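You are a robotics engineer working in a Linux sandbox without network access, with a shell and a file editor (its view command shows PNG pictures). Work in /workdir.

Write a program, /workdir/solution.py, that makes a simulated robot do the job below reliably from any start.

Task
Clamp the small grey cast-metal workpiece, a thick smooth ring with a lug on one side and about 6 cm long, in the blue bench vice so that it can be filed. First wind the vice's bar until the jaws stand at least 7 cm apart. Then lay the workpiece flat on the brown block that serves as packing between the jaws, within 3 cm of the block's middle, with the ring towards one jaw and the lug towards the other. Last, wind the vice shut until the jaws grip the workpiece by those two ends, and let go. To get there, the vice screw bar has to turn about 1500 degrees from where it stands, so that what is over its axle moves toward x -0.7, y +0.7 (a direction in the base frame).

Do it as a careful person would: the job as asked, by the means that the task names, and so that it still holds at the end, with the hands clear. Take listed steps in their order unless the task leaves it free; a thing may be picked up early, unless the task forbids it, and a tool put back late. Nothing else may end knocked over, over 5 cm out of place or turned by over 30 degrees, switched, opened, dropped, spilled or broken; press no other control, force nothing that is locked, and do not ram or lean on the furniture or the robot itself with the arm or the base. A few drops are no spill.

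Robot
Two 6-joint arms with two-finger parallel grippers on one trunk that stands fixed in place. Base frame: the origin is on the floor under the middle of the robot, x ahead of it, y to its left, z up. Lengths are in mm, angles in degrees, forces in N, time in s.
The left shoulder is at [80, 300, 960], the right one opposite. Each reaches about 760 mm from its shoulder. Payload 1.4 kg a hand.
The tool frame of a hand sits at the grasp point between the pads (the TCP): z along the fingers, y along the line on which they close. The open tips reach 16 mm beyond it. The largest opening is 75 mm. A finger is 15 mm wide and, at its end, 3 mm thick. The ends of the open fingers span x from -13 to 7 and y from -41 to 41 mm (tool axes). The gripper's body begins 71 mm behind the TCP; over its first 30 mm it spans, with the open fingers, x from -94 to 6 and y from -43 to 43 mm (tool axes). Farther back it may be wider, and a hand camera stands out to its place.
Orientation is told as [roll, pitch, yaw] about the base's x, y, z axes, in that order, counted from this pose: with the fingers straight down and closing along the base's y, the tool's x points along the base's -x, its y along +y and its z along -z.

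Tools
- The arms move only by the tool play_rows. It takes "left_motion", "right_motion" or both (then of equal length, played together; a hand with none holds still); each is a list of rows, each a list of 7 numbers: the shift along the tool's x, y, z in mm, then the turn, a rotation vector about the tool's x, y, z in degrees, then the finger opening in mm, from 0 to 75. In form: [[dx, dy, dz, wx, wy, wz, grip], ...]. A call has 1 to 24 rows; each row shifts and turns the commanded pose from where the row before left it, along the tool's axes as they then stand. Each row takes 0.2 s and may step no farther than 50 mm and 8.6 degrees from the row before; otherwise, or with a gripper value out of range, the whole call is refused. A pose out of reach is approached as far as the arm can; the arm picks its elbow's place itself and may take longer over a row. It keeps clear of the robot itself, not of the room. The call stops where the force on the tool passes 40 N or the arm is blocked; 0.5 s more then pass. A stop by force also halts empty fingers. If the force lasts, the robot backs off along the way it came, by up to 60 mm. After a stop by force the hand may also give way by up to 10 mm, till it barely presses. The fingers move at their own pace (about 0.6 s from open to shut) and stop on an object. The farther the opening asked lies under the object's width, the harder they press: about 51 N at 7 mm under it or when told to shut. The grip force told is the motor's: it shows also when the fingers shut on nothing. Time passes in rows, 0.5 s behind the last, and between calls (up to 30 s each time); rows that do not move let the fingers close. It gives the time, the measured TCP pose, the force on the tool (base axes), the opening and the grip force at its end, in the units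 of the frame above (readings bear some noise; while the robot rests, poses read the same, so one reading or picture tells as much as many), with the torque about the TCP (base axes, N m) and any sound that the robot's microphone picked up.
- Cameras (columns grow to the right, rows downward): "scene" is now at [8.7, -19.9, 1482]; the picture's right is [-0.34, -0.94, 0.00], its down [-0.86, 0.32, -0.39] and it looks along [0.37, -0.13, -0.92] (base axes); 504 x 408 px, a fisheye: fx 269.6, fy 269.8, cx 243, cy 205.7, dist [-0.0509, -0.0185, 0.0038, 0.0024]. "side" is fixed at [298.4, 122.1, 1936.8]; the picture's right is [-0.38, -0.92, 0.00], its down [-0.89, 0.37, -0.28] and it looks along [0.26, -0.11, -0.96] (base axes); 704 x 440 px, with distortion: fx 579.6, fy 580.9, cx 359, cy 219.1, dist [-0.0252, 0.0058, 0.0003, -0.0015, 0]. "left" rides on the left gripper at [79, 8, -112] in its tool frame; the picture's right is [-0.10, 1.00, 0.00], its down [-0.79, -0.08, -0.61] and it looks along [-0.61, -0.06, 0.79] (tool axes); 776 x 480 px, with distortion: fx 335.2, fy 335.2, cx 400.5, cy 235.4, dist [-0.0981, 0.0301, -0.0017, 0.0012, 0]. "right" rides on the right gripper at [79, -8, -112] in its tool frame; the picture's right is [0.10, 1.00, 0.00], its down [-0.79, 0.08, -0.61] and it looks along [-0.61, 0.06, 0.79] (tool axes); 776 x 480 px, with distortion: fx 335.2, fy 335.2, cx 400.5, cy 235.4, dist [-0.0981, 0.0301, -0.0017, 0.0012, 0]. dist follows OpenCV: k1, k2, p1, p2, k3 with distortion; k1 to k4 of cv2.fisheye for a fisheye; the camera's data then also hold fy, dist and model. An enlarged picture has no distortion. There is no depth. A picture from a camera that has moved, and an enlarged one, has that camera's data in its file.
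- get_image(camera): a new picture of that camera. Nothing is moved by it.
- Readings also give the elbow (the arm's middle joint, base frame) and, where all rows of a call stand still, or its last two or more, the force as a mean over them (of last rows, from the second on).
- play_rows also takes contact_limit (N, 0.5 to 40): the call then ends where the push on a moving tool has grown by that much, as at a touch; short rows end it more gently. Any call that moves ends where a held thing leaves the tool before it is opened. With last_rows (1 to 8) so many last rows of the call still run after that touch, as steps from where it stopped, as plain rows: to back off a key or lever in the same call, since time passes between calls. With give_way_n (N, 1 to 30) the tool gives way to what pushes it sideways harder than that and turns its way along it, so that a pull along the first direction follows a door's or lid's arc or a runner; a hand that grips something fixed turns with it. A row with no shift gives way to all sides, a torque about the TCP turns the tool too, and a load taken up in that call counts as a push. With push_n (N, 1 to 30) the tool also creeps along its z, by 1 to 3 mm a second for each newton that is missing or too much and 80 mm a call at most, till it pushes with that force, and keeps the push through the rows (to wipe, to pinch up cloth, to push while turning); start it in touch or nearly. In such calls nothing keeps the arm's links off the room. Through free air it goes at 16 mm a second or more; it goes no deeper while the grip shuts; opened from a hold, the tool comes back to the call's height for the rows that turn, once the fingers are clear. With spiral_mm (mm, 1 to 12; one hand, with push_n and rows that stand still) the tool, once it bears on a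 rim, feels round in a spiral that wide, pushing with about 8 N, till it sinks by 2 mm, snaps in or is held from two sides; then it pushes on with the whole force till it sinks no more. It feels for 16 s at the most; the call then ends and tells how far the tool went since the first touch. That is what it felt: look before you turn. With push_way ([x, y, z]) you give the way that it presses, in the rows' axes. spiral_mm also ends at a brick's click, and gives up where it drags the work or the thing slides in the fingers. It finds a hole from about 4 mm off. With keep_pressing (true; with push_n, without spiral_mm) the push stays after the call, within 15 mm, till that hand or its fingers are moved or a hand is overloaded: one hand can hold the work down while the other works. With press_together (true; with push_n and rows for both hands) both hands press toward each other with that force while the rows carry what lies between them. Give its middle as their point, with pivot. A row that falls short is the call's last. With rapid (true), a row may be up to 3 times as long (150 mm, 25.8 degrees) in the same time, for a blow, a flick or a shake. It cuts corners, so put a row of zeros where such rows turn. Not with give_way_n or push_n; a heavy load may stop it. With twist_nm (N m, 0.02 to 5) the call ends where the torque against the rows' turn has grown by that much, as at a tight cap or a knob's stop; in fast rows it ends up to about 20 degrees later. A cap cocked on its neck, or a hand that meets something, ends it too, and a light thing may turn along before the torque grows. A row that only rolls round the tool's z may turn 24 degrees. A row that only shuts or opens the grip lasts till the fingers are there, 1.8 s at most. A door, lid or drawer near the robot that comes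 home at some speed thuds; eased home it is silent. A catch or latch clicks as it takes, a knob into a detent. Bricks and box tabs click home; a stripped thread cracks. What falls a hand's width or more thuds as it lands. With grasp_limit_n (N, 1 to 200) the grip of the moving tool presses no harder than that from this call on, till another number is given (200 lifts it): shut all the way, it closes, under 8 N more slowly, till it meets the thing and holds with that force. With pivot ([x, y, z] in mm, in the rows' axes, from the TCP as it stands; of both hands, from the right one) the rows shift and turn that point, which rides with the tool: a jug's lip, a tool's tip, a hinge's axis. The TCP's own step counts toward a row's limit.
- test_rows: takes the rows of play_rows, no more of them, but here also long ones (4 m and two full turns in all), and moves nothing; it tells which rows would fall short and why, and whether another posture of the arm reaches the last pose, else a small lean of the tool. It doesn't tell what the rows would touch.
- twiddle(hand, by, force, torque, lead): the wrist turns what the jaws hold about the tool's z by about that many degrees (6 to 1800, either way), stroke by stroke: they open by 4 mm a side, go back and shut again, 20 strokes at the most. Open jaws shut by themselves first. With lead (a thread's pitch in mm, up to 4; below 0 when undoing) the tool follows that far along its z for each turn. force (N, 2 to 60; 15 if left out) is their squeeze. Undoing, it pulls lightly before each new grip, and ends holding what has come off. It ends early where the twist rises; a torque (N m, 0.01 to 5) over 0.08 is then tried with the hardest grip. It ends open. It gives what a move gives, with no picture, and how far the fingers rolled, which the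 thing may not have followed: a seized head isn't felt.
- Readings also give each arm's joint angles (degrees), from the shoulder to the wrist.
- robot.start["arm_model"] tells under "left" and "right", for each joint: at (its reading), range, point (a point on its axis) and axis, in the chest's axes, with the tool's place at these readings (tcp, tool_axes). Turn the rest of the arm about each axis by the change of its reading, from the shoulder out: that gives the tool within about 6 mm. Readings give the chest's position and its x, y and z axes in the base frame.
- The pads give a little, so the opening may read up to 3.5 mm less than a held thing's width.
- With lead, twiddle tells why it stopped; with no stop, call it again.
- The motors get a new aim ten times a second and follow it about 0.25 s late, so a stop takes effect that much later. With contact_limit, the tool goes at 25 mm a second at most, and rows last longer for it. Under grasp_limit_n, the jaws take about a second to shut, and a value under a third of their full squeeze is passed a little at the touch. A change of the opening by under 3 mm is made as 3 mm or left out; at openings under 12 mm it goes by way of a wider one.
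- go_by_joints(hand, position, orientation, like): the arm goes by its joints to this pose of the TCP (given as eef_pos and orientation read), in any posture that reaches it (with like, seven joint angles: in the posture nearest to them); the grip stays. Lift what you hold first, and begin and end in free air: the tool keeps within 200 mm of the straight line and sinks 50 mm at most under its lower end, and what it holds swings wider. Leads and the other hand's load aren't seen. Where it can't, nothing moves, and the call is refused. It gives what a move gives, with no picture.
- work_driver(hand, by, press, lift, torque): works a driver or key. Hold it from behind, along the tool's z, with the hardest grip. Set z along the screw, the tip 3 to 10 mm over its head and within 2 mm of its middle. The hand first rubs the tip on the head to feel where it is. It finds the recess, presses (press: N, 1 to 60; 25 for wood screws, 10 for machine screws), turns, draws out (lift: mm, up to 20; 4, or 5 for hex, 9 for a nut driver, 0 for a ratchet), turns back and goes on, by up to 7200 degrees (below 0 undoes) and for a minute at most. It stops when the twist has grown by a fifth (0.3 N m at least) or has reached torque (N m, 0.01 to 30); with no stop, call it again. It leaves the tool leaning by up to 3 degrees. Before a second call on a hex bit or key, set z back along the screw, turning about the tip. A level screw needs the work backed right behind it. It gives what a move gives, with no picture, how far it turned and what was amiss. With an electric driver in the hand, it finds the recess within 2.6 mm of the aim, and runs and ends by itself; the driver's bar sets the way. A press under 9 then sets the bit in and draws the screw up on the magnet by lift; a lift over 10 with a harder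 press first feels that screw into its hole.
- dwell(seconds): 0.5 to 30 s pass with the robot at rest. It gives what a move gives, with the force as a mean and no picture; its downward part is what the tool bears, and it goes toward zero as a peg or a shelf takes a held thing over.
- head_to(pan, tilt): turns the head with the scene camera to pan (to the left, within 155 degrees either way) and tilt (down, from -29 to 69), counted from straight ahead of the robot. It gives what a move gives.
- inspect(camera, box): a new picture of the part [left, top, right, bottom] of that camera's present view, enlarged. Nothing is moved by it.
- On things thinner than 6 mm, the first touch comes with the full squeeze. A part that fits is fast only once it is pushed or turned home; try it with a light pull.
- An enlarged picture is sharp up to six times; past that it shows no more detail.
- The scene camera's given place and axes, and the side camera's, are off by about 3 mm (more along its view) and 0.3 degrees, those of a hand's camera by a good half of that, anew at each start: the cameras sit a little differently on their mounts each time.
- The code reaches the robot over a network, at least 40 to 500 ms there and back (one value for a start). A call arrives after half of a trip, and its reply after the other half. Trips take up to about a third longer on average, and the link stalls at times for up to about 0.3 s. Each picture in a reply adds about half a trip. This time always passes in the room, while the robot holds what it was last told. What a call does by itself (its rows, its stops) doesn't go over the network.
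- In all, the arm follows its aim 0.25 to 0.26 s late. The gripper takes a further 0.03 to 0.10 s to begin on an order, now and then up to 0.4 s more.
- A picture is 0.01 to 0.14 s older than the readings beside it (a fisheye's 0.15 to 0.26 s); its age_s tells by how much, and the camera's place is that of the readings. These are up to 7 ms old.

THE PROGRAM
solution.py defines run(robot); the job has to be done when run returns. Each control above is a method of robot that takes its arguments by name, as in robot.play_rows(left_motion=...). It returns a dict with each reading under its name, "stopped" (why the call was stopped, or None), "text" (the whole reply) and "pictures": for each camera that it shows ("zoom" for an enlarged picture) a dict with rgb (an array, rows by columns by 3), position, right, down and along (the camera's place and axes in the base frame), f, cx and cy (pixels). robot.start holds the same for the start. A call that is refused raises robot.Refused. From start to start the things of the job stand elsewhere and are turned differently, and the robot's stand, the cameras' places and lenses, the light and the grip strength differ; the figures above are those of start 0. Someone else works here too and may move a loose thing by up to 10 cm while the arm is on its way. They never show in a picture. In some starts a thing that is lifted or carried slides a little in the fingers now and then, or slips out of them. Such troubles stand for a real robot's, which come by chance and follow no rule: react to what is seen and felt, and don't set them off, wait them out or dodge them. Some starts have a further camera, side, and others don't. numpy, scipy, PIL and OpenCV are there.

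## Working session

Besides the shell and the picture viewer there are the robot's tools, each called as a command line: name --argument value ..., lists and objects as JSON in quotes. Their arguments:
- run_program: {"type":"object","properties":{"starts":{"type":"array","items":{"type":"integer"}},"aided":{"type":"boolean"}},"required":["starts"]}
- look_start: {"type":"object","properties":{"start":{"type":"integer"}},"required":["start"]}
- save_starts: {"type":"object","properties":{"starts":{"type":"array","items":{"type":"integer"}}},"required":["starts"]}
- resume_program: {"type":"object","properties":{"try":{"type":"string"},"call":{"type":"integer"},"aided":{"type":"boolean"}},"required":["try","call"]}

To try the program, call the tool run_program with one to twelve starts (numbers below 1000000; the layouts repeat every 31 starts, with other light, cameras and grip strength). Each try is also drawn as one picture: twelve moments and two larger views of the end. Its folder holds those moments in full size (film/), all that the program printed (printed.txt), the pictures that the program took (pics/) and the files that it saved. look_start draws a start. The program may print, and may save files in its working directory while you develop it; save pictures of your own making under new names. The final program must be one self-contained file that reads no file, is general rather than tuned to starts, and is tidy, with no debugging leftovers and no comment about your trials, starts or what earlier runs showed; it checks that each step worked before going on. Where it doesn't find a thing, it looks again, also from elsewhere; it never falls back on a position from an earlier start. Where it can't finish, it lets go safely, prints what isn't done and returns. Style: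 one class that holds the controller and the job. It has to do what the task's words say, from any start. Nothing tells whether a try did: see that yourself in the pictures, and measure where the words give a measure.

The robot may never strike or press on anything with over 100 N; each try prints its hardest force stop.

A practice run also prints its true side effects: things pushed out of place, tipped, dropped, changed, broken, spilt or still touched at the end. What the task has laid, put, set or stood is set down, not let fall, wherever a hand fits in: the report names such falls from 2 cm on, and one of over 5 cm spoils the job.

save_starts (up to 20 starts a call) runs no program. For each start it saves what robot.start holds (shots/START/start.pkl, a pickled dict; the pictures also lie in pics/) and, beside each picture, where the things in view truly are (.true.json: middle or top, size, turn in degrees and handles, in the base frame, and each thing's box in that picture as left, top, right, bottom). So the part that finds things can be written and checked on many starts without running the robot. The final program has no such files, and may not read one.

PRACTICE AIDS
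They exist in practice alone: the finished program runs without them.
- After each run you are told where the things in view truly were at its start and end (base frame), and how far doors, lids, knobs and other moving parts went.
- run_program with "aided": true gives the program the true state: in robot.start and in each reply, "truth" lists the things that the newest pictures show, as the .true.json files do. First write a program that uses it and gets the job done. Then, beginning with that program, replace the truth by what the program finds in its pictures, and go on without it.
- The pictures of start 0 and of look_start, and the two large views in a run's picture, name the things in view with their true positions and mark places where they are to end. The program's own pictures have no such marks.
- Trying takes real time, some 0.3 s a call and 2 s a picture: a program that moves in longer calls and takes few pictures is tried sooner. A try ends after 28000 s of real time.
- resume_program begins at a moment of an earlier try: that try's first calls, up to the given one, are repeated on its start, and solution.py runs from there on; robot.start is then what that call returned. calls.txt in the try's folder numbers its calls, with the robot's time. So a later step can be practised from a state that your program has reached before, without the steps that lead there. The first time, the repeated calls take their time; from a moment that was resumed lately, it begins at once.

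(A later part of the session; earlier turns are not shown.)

run_program --starts '[16,109,97,98,110,113,114,116,118,122]' --aided true

```text
start 16: the program ran to its end; ended at 282 s after 159 calls; force stops 0; side effects: none; picture: runs/022_start16/film.png
truly, at the start (base frame, mm): vice screw bar middle [475.0, -170.0, 914.0], turned to 3000.0 degrees (shut 0.0, open 200.0); cast alloy bracket middle [715.0, 73.0, 877.0], turned -89.0 degrees; sanding block middle [572.0, -170.0, 945.0], turned -90.0 degrees; vice jaw middle [550.0, -170.0, 938.0], slid to 50.0 (shut 0.0, open 80.0); front wheel axle middle [630.0, 159.0, 878.0], turned 0.0 degrees; greasy drive sprocket middle [690.0, 160.0, 873.0], turned -90.0 degrees; axle nut middle [630.0, 67.0, 878.0], turned 0.0 degrees
truly, at the end (base frame, mm): vice screw bar middle [466.0, -170.0, 914.0], turned to 3532.0 degrees (shut 0.0, open 200.0); cast alloy bracket middle [569.0, -175.0, 969.0], turned 0.0 degrees; sanding block middle [563.0, -170.0, 945.0], turned -90.0 degrees; vice jaw middle [541.0, -170.0, 938.0], slid to 58.9 (shut 0.0, open 80.0)
truly, parts that move: vice screw bar turns from 0 (shut) to 200 (open) degrees: 3000 at the start, 3000 to 4488.4 on the way, 3532 at the end; vice jaw slides from 0 (shut) to 80 (open) mm: 50 at the start, 50 to 74.8 on the way, 58.9 at the end; kitchen scale tare button slides from 0 (shut) to 2 (open) mm: -0 at the start, -0 to -0 on the way, -0 at the end; bench grinder switch turns from -7 (shut) to 7 (open) degrees: -7 at the start, -7 to -7 on the way, -7 at the end
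The workpiece is clamped in the vice.

start 109: the program ran to its end; ended at 279 s after 155 calls; force stops 0; side effects: none; picture: runs/022_start109/film.png
truly, at the start (base frame, mm): vice screw bar middle [475.0, -170.0, 914.0], turned to 3000.0 degrees (shut 0.0, open 200.0); cast alloy bracket middle [715.0, 73.0, 877.0], turned -89.0 degrees; sanding block middle [572.0, -170.0, 945.0], turned -90.0 degrees; vice jaw middle [550.0, -170.0, 938.0], slid to 50.0 (shut 0.0, open 80.0); front wheel axle middle [630.0, 159.0, 878.0], turned 0.0 degrees; greasy drive sprocket middle [690.0, 160.0, 873.0], turned -90.0 degrees; axle nut middle [630.0, 67.0, 878.0], turned 0.0 degrees
truly, at the end (base frame, mm): vice screw bar middle [466.0, -170.0, 914.0], turned to 3533.7 degrees (shut 0.0, open 200.0); cast alloy bracket middle [569.0, -174.0, 969.0], turned 0.0 degrees; sanding block middle [564.0, -170.0, 945.0], turned -90.0 degrees; vice jaw middle [541.0, -170.0, 938.0], slid to 58.9 (shut 0.0, open 80.0)
truly, parts that move: vice screw bar turns from 0 (shut) to 200 (open) degrees: 3000 at the start, 3000 to 4486.2 on the way, 3533.7 at the end; vice jaw slides from 0 (shut) to 80 (open) mm: 50 at the start, 50 to 74.8 on the way, 58.9 at the end; kitchen scale tare button slides from 0 (shut) to 2 (open) mm: -0 at the start, -0 to -0 on the way, -0 at the end; bench grinder switch turns from -7 (shut) to 7 (open) degrees: -7 at the start, -7 to -7 on the way, -7 at the end
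The workpiece is clamped in the vice.

start 97: the program ran to its end; ended at 284 s after 172 calls; force stops 0; side effects: none; picture: runs/022_start97/film.png
truly, at the start (base frame, mm): vice screw bar middle [475.0, -70.0, 914.0], turned to 3000.0 degrees (shut 0.0, open 200.0); cast alloy bracket middle [806.0, 86.0, 877.0], turned 48.0 degrees; sanding block middle [572.0, -70.0, 945.0], turned -90.0 degrees; front wheel axle middle [630.0, 259.0, 878.0], turned 0.0 degrees; axle nut middle [630.0, 167.0, 878.0], turned 0.0 degrees; vice jaw middle [550.0, -70.0, 938.0], slid to 50.0 (shut 0.0, open 80.0); greasy drive sprocket middle [690.0, 260.0, 873.0], turned -90.0 degrees
truly, at the end (base frame, mm): vice screw bar middle [466.0, -70.0, 914.0], turned to 3533.0 degrees (shut 0.0, open 200.0); cast alloy bracket middle [569.0, -71.0, 969.0], turned 0.0 degrees; sanding block middle [563.0, -70.0, 945.0], turned -90.0 degrees; front wheel axle middle [630.0, 259.0, 878.0], turned 0.0 degrees; axle nut middle [630.0, 167.0, 878.0], turned 0.0 degrees; vice jaw middle [541.0, -70.0, 938.0], slid to 58.9 (shut 0.0, open 80.0)
truly, parts that move: vice screw bar turns from 0 (shut) to 200 (open) degrees: 3000 at the start, 3000 to 4482.8 on the way, 3533 at the end; vice jaw slides from 0 (shut) to 80 (open) mm: 50 at the start, 50 to 74.7 on the way, 58.9 at the end; kitchen scale tare button slides from 0 (shut) to 2 (open) mm: -0 at the start, -0 to -0 on the way, -0 at the end; bench grinder switch turns from -7 (shut) to 7 (open) degrees: -7 at the start, -7 to -7 on the way, -7 at the end; bench grinder wheels turns from 0 (shut) to 180 (open) degrees: 0 at the start, 0 to 0 on the way, 0 at the end
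The workpiece is clamped in the vice.

start 98: the program ran to its end; ended at 1397 s after 621 calls; force stops 0; side effects: none; picture: runs/022_start98/film.png
truly, at the start (base frame, mm): vice screw bar middle [525.0, -70.0, 914.0], turned to 3000.0 degrees (shut 0.0, open 200.0); cast alloy bracket middle [818.0, 130.0, 877.0], turned 62.0 degrees; sanding block middle [622.0, -70.0, 945.0], turned -90.0 degrees; front wheel axle middle [680.0, 259.0, 878.0], turned 0.0 degrees; vice jaw middle [600.0, -70.0, 938.0], slid to 50.0 (shut 0.0, open 80.0); axle nut middle [680.0, 167.0, 878.0], turned 0.0 degrees; greasy drive sprocket middle [740.0, 260.0, 873.0], turned -90.0 degrees
truly, at the end (base frame, mm): vice screw bar middle [500.0, -70.0, 914.0], turned to 4484.4 degrees (shut 0.0, open 200.0); cast alloy bracket middle [792.0, 134.0, 882.0], turned 68.0 degrees; sanding block middle [597.0, -70.0, 945.0], turned -90.0 degrees; vice jaw middle [575.0, -70.0, 938.0], slid to 74.7 (shut 0.0, open 80.0); front wheel axle middle [679.0, 259.0, 878.0], turned -1.0 degrees
truly, parts that move: vice screw bar turns from 0 (shut) to 200 (open) degrees: 3000 at the start, 3000 to 4484.4 on the way, 4484.4 at the end; vice jaw slides from 0 (shut) to 80 (open) mm: 50 at the start, 50 to 74.7 on the way, 74.7 at the end; kitchen scale tare button slides from 0 (shut) to 2 (open) mm: -0 at the start, -0 to -0 on the way, -0 at the end; bench grinder switch turns from -7 (shut) to 7 (open) degrees: -7 at the start, -7 to -7 on the way, -7 at the end; bench grinder wheels turns from 0 (shut) to 180 (open) degrees: 0 at the start, 0 to 0 on the way, 0 at the end
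was not found
Trouble while laying the workpiece on the block: the workpiece was not found
Trouble while laying the workpiece on the block: the workpiece was not found
Trouble while laying the workpiece on the block: the workpiece was not found
Trouble while laying the workpiece on the block: the workpiece was not found
Trouble while laying the workpiece on the block: the workpiece was not found
Trouble while laying the workpiece on the block: the workpiece was not found
Trouble while laying the workpiece on the block: the workpiece was not found
Trouble while laying the workpiece on the block: the workpiece was not found
Not done: laying the workpiece on the block, and what comes after it.

start 110: the program ran to its end; ended at 295 s after 182 calls; force stops 0; side effects: none; picture: runs/022_start110/film.png
truly, at the start (base frame, mm): vice screw bar middle [633.0, -103.0, 914.0], turned to 3000.0 degrees (shut 0.0, open 200.0); cast alloy bracket middle [755.0, 211.0, 877.0], turned -7.0 degrees; sanding block middle [701.0, -34.0, 945.0], turned -45.0 degrees; front wheel axle middle [510.0, 240.0, 878.0], turned 45.0 degrees; greasy drive sprocket middle [552.0, 283.0, 873.0], turned -45.0 degrees; axle nut middle [575.0, 175.0, 878.0], turned 45.0 degrees; kitchen scale tare button middle [692.0, 360.0, 887.0], slid to -0.0 (shut 0.0, open 2.0); round engine cover middle [536.0, 627.0, 877.0], turned -25.0 degrees; kitchen scale middle [714.0, 460.0, 877.0], turned -45.0 degrees; vice jaw middle [686.0, -50.0, 938.0], slid to 50.0 (shut 0.0, open 80.0)
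truly, at the end (base frame, mm): vice screw bar middle [626.0, -109.0, 914.0], turned to 3532.8 degrees (shut 0.0, open 200.0); cast alloy bracket middle [698.0, -36.0, 969.0], turned 45.0 degrees; sanding block middle [695.0, -40.0, 945.0], turned -45.0 degrees; front wheel axle middle [510.0, 240.0, 878.0], turned 45.0 degrees; greasy drive sprocket middle [552.0, 283.0, 873.0], turned -45.0 degrees; axle nut middle [575.0, 175.0, 878.0], turned 45.0 degrees
truly, parts that move: vice screw bar turns from 0 (shut) to 200 (open) degrees: 3000 at the start, 3000 to 4487 on the way, 3532.8 at the end; kitchen scale tare button slides from 0 (shut) to 2 (open) mm: -0 at the start, -0 to -0 on the way, -0 at the end; vice jaw slides from 0 (shut) to 80 (open) mm: 50 at the start, 50 to 74.8 on the way, 58.9 at the end; bench grinder switch turns from -7 (shut) to 7 (open) degrees: -7 at the start, -7 to -7 on the way, -7 at the end; bench grinder wheels turns from 0 (shut) to 180 (open) degrees: 0 at the start, 0 to 0 on the way, 0 at the end
The workpiece is clamped in the vice.

start 113: the program ran to its end; ended at 245 s after 132 calls; force stops 0; side effects: none; picture: runs/022_start113/film.png
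truly, at the start (base frame, mm): vice screw bar middle [475.0, -170.0, 914.0], turned to 3000.0 degrees (shut 0.0, open 200.0); cast alloy bracket middle [634.0, -49.0, 877.0], turned 65.0 degrees; sanding block middle [572.0, -170.0, 945.0], turned -90.0 degrees; vice jaw middle [550.0, -170.0, 938.0], slid to 50.0 (shut 0.0, open 80.0); front wheel axle middle [630.0, 159.0, 878.0], turned 0.0 degrees; greasy drive sprocket middle [690.0, 160.0, 873.0], turned -90.0 degrees; axle nut middle [630.0, 67.0, 878.0], turned 0.0 degrees
truly, at the end (base frame, mm): vice screw bar middle [466.0, -170.0, 914.0], turned to 3533.1 degrees (shut 0.0, open 200.0); cast alloy bracket middle [569.0, -168.0, 969.0], turned 0.0 degrees; sanding block middle [563.0, -170.0, 945.0], turned -90.0 degrees; front wheel axle middle [630.0, 159.0, 878.0], turned 0.0 degrees
truly, parts that move: vice screw bar turns from 0 (shut) to 200 (open) degrees: 3000 at the start, 3000 to 4489.1 on the way, 3533.1 at the end; vice jaw slides from 0 (shut) to 80 (open) mm: 50 at the start, 50 to 74.8 on the way, 58.9 at the end; kitchen scale tare button slides from 0 (shut) to 2 (open) mm: -0 at the start, -0 to -0 on the way, -0 at the end; bench grinder switch turns from -7 (shut) to 7 (open) degrees: -7 at the start, -7 to -7 on the way, -7 at the end
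The workpiece is clamped in the vice.

start 114: the program ran to its end; ended at 261 s after 154 calls; force stops 0; side effects: none; picture: runs/022_start114/film.png
truly, at the start (base frame, mm): vice screw bar middle [425.0, -120.0, 914.0], turned to 3000.0 degrees (shut 0.0, open 200.0); cast alloy bracket middle [717.0, 89.0, 877.0], turned 79.0 degrees; sanding block middle [522.0, -120.0, 945.0], turned -90.0 degrees; front wheel axle middle [580.0, 209.0, 878.0], turned 0.0 degrees; vice jaw middle [500.0, -120.0, 938.0], slid to 50.0 (shut 0.0, open 80.0); axle nut middle [580.0, 117.0, 878.0], turned 0.0 degrees; greasy drive sprocket middle [640.0, 210.0, 873.0], turned -90.0 degrees; kitchen scale tare button middle [794.0, 165.0, 887.0], slid to -0.0 (shut 0.0, open 2.0); red sorting tray middle [770.0, -520.0, 978.0], turned -90.0 degrees
truly, at the end (base frame, mm): vice screw bar middle [416.0, -120.0, 914.0], turned to 3532.5 degrees (shut 0.0, open 200.0); cast alloy bracket middle [519.0, -118.0, 969.0], turned 0.0 degrees; sanding block middle [513.0, -120.0, 945.0], turned -90.0 degrees; front wheel axle middle [580.0, 209.0, 878.0], turned 0.0 degrees; axle nut middle [580.0, 117.0, 878.0], turned 0.0 degrees; vice jaw middle [491.0, -120.0, 938.0], slid to 58.9 (shut 0.0, open 80.0)
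truly, parts that move: vice screw bar turns from 0 (shut) to 200 (open) degrees: 3000 at the start, 3000 to 4492.4 on the way, 3532.5 at the end; vice jaw slides from 0 (shut) to 80 (open) mm: 50 at the start, 50 to 74.9 on the way, 58.9 at the end; kitchen scale tare button slides from 0 (shut) to 2 (open) mm: -0 at the start, -0 to -0 on the way, -0 at the end; bench grinder switch turns from -7 (shut) to 7 (open) degrees: -7 at the start, -7 to -7 on the way, -7 at the end; bench grinder wheels turns from 0 (shut) to 180 (open) degrees: 0 at the start, 0 to 0 on the way, 0 at the end
The workpiece is clamped in the vice.

start 116: the program ran to its end; ended at 225 s after 145 calls; force stops 0; side effects: none; picture: runs/022_start116/film.png
truly, at the start (base frame, mm): vice screw bar middle [475.0, -20.0, 914.0], turned to 3000.0 degrees (shut 0.0, open 200.0); cast alloy bracket middle [705.0, 87.0, 877.0], turned -155.0 degrees; sanding block middle [572.0, -20.0, 945.0], turned -90.0 degrees; front wheel axle middle [630.0, 309.0, 878.0], turned 0.0 degrees; axle nut middle [630.0, 217.0, 878.0], turned 0.0 degrees; greasy drive sprocket middle [690.0, 310.0, 873.0], turned -90.0 degrees; vice jaw middle [550.0, -20.0, 938.0], slid to 50.0 (shut 0.0, open 80.0); red sorting tray middle [820.0, -420.0, 978.0], turned -90.0 degrees; kitchen scale tare button middle [844.0, 265.0, 887.0], slid to -0.0 (shut 0.0, open 2.0)
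truly, at the end (base frame, mm): vice screw bar middle [466.0, -20.0, 914.0], turned to 3533.2 degrees (shut 0.0, open 200.0); cast alloy bracket middle [568.0, -20.0, 969.0], turned -180.0 degrees; sanding block middle [563.0, -20.0, 945.0], turned -90.0 degrees; front wheel axle middle [630.0, 309.0, 878.0], turned 0.0 degrees; vice jaw middle [541.0, -20.0, 938.0], slid to 58.9 (shut 0.0, open 80.0); axle nut middle [630.0, 217.0, 878.0], turned 0.0 degrees
truly, parts that move: vice screw bar turns from 0 (shut) to 200 (open) degrees: 3000 at the start, 3000 to 4485 on the way, 3533.2 at the end; vice jaw slides from 0 (shut) to 80 (open) mm: 50 at the start, 50 to 74.7 on the way, 58.9 at the end; kitchen scale tare button slides from 0 (shut) to 2 (open) mm: -0 at the start, -0 to -0 on the way, -0 at the end; bench grinder switch turns from -7 (shut) to 7 (open) degrees: -7 at the start, -7 to -7 on the way, -7 at the end; bench grinder wheels turns from 0 (shut) to 180 (open) degrees: 0 at the start, 0 to 0 on the way, 0 at the end
The workpiece is clamped in the vice.

start 118: the program ran to its end; ended at 225 s after 144 calls; force stops 0; side effects: none; picture: runs/022_start118/film.png
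truly, at the start (base frame, mm): vice screw bar middle [475.0, -70.0, 914.0], turned to 3000.0 degrees (shut 0.0, open 200.0); cast alloy bracket middle [749.0, 144.0, 877.0], turned 156.0 degrees; sanding block middle [572.0, -70.0, 945.0], turned -90.0 degrees; front wheel axle middle [630.0, 259.0, 878.0], turned 0.0 degrees; axle nut middle [630.0, 167.0, 878.0], turned 0.0 degrees; vice jaw middle [550.0, -70.0, 938.0], slid to 50.0 (shut 0.0, open 80.0); greasy drive sprocket middle [690.0, 260.0, 873.0], turned -90.0 degrees
truly, at the end (base frame, mm): vice screw bar middle [466.0, -70.0, 914.0], turned to 3533.0 degrees (shut 0.0, open 200.0); cast alloy bracket middle [568.0, -60.0, 969.0], turned -180.0 degrees; sanding block middle [563.0, -70.0, 945.0], turned -90.0 degrees; front wheel axle middle [630.0, 259.0, 878.0], turned 0.0 degrees; vice jaw middle [541.0, -70.0, 938.0], slid to 58.9 (shut 0.0, open 80.0); axle nut middle [630.0, 167.0, 878.0], turned 0.0 degrees
truly, parts that move: vice screw bar turns from 0 (shut) to 200 (open) degrees: 3000 at the start, 3000 to 4483.1 on the way, 3533 at the end; vice jaw slides from 0 (shut) to 80 (open) mm: 50 at the start, 50 to 74.7 on the way, 58.9 at the end; kitchen scale tare button slides from 0 (shut) to 2 (open) mm: -0 at the start, -0 to -0 on the way, -0 at the end; bench grinder switch turns from -7 (shut) to 7 (open) degrees: -7 at the start, -7 to -7 on the way, -7 at the end; bench grinder wheels turns from 0 (shut) to 180 (open) degrees: 0 at the start, 0 to 0 on the way, 0 at the end
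Trouble while winding the vice open: the arm would meet the robot's body
The workpiece is clamped in the vice.

start 122: the program ran to its end; ended at 231 s after 125 calls; force stops 0; side effects: none; picture: runs/022_start122/film.png
truly, at the start (base frame, mm): vice screw bar middle [475.0, -70.0, 914.0], turned to 3000.0 degrees (shut 0.0, open 200.0); cast alloy bracket middle [763.0, 177.0, 877.0], turned 172.0 degrees; sanding block middle [572.0, -70.0, 945.0], turned -90.0 degrees; front wheel axle middle [630.0, 259.0, 878.0], turned 0.0 degrees; axle nut middle [630.0, 167.0, 878.0], turned 0.0 degrees; vice jaw middle [550.0, -70.0, 938.0], slid to 50.0 (shut 0.0, open 80.0); greasy drive sprocket middle [690.0, 260.0, 873.0], turned -90.0 degrees
truly, at the end (base frame, mm): vice screw bar middle [466.0, -70.0, 914.0], turned to 3532.7 degrees (shut 0.0, open 200.0); cast alloy bracket middle [568.0, -55.0, 969.0], turned -180.0 degrees; sanding block middle [563.0, -70.0, 945.0], turned -90.0 degrees; front wheel axle middle [630.0, 259.0, 878.0], turned 0.0 degrees; axle nut middle [630.0, 167.0, 878.0], turned 0.0 degrees; vice jaw middle [541.0, -70.0, 938.0], slid to 58.9 (shut 0.0, open 80.0)
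truly, parts that move: vice screw bar turns from 0 (shut) to 200 (open) degrees: 3000 at the start, 3000 to 4481.8 on the way, 3532.7 at the end; vice jaw slides from 0 (shut) to 80 (open) mm: 50 at the start, 50 to 74.7 on the way, 58.9 at the end; kitchen scale tare button slides from 0 (shut) to 2 (open) mm: -0 at the start, -0 to -0 on the way, -0 at the end; bench grinder switch turns from -7 (shut) to 7 (open) degrees: -7 at the start, -7 to -7 on the way, -7 at the end; bench grinder wheels turns from 0 (shut) to 180 (open) degrees: 0 at the start, 0 to 0 on the way, 0 at the end
The workpiece is clamped in the vice.
```

```bash
cd /workdir; ls runs | tail -15; grep -v "push_bar\|sight_vice\|hand fit" runs/022_start98/trace.txt | head -150 | cut -c1-220
```

```text
021_start14
021_start16
021_start20
021_start28
021_start30
022_start109
022_start110
022_start113
022_start114
022_start116
022_start118
022_start122
022_start16
022_start97
022_start98
#12 t=15 find_vice: [648.8, -67.1, 872.3, 0. , 0. , -0.1], 52.2, 30.0
#12 t=15 plan_crank: left, [ 9.3, -3.4, -1.7], [ 3.4, 9.4, -0. ]
#22 t=30 approach: [ 0.4, -0.1, 3.7, -0.3, -0.4, -0.1], push, [-0. , 0.1, -0.1], true, [ 173.7, 208.8, 0. , -118. , 18. , 0. ]
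#90 t=116 measure_vice: 76.8, 75.0, [4484.4, 74.7]
#91 t=116 find_workpiece: [ 176.4, 209.2, 0. , -118.1, 0. ], true, [ 174. , 208.8, 0. , -118. , 18. , 0. ]
#92 t=116 plan_move: inf, l [176.4 209.2 0. ] az-118 t10 l4, l [-48.4 0. 92. ] az0 t10 l4, 0.0
   track: ring 0.98 lug 0.60 [-5.   2.3  0.   0.6 -0.3 -0.3]
#95 t=127 sight_workpiece: [ 173.4, 209.1, 0.6, -118.3, 0. ], true, [ 174. , 208.8, 0. , -118. , 18. , 0. ], [-0.1, -0.5, 1.4, 0.4, -0.8, -0.5, 3.6, -0. , 5.1]
#98 t=132 approach: [ 0.8, -0.8, -0.5, 0.2, 0.1, -0.1], push, [-0.4, 0.1, 0. ], true, [ 174. , 208.8, 0. , -118. , 18. , 0. ]
   track: ring 0.98 lug 0.69 [-1.6  2.   1.5  0.5 -0.   0. ]
#99 t=132 sight_workpiece: [ 175.7, 209.8, 0.1, -118. , 0. ], true, [ 174. , 208.8, 0. , -118. , 18. , 0. ], [-0.2, -0.5, 1.7, 0.2, -0.8, -0.8, 4.7, -0.5, 5.3]
#104 t=142 drag: left, 0, [-20.1, -1.3, -0. ], [ 156.3, 207.9, 0. , -118.1, 0. ], true, [ 169.5, 210.1, 0. , -115. , 18. , 0. ]
#106 t=146 find_workpiece: [ 171.5, 210.7, 0. , -115.3, 0. ], true, [ 169.5, 210.1, 0. , -115. , 18. , 0. ]
#107 t=146 plan_move: inf, l [171.5 210.7 0. ] az-115 t10 l4, l [-48.4 0. 92. ] az0 t10 l4, 0.0
   track: ring 0.99 lug 0.60 [-2.1 -1.7 -1.5  0.6 -0.1  0.4]
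#110 t=157 sight_workpiece: [ 170.8, 210.1, 0.1, -114.7, 0. ], true, [ 169.5, 210.1, 0. , -115. , 18. , 0. ], [-0.1, -0.4, 1.5, 0.1, -0.9, -1. , 5.1, 0. , 5.5]
#114 t=163 approach: [ 0.5, 0.8, -9.8, 0.2, 0.9, -0.2], push, [-0.6, 0.1, 1.9], true, [ 169.5, 210.1, 0. , -115. , 18. , 0. ]
   track: ring 0.94 lug 0.63 [ 2.8  0.4  5.6  0.4 -0.7  0.4]
#115 t=163 sight_workpiece: [ 172.2, 210.9, 0. , -115. , 0. ], true, [ 169.5, 210.1, 0. , -115. , 18. , 0. ], [-0.1, -0.3, 1.7, 0.5, -0.8, -1.2, 4.6, 0.1, 5.3]
#120 t=174 drag: left, 4, [-33.7, -5.6, -0. ], [ 137.8, 205. , 0. , -115.3, 0. ], true, [ 147. , 213.3, -12. , -112. , 51. , 90. ]
Trouble while laying the workpiece on the block: the workpiece was not found
#146 t=240 measure_vice: 76.8, 75.0, [4484.4, 74.7]
Trouble while laying the workpiece on the block: the workpiece was not found
#171 t=305 measure_vice: 76.8, 75.0, [4484.4, 74.7]
Trouble while laying the workpiece on the block: the workpiece was not found
#196 t=367 measure_vice: 76.8, 75.0, [4484.4, 74.7]
Trouble while laying the workpiece on the block: the workpiece was not found
#221 t=427 measure_vice: 76.8, 75.0, [4484.4, 74.7]
Trouble while laying the workpiece on the block: the workpiece was not found
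#246 t=489 measure_vice: 76.8, 75.0, [4484.4, 74.7]
Trouble while laying the workpiece on the block: the workpiece was not found
#271 t=552 measure_vice: 76.8, 75.0, [4484.4, 74.7]
Trouble while laying the workpiece on the block: the workpiece was not found
#296 t=614 measure_vice: 76.8, 75.0, [4484.4, 74.7]
Trouble while laying the workpiece on the block: the workpiece was not found
#321 t=676 measure_vice: 76.8, 75.0, [4484.4, 74.7]
Trouble while laying the workpiece on the block: the workpiece was not found
#346 t=738 measure_vice: 76.8, 75.0, [4484.4, 74.7]
Trouble while laying the workpiece on the block: the workpiece was not found
#371 t=800 measure_vice: 76.8, 75.0, [4484.4, 74.7]
Trouble while laying the workpiece on the block: the workpiece was not found
#396 t=862 measure_vice: 76.8, 75.0, [4484.4, 74.7]
Trouble while laying the workpiece on the block: the workpiece was not found
#421 t=922 measure_vice: 76.8, 75.0, [4484.4, 74.7]
Trouble while laying the workpiece on the block: the workpiece was not found
#446 t=979 measure_vice: 76.8, 75.0, [4484.4, 74.7]
Trouble while laying the workpiece on the block: the workpiece was not found
#471 t=1036 measure_vice: 76.8, 75.0, [4484.4, 74.7]
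Trouble while laying the workpiece on the block: the workpiece was not found
#496 t=1093 measure_vice: 76.8, 75.0, [4484.4, 74.7]
Trouble while laying the workpiece on the block: the workpiece was not found
#521 t=1151 measure_vice: 76.8, 75.0, [4484.4, 74.7]
Trouble while laying the workpiece on the block: the workpiece was not found
#546 t=1212 measure_vice: 76.8, 75.0, [4484.4, 74.7]
Trouble while laying the workpiece on the block: the workpiece was not found
#571 t=1274 measure_vice: 76.8, 75.0, [4484.4, 74.7]
Trouble while laying the workpiece on the block: the workpiece was not found
#596 t=1335 measure_vice: 76.8, 75.0, [4484.4, 74.7]
Trouble while laying the workpiece on the block: the workpiece was not found
#621 t=1394 measure_vice: 76.8, 75.0, [4484.4, 74.7]
Not done: laying the workpiece on the block, and what comes after it.
```

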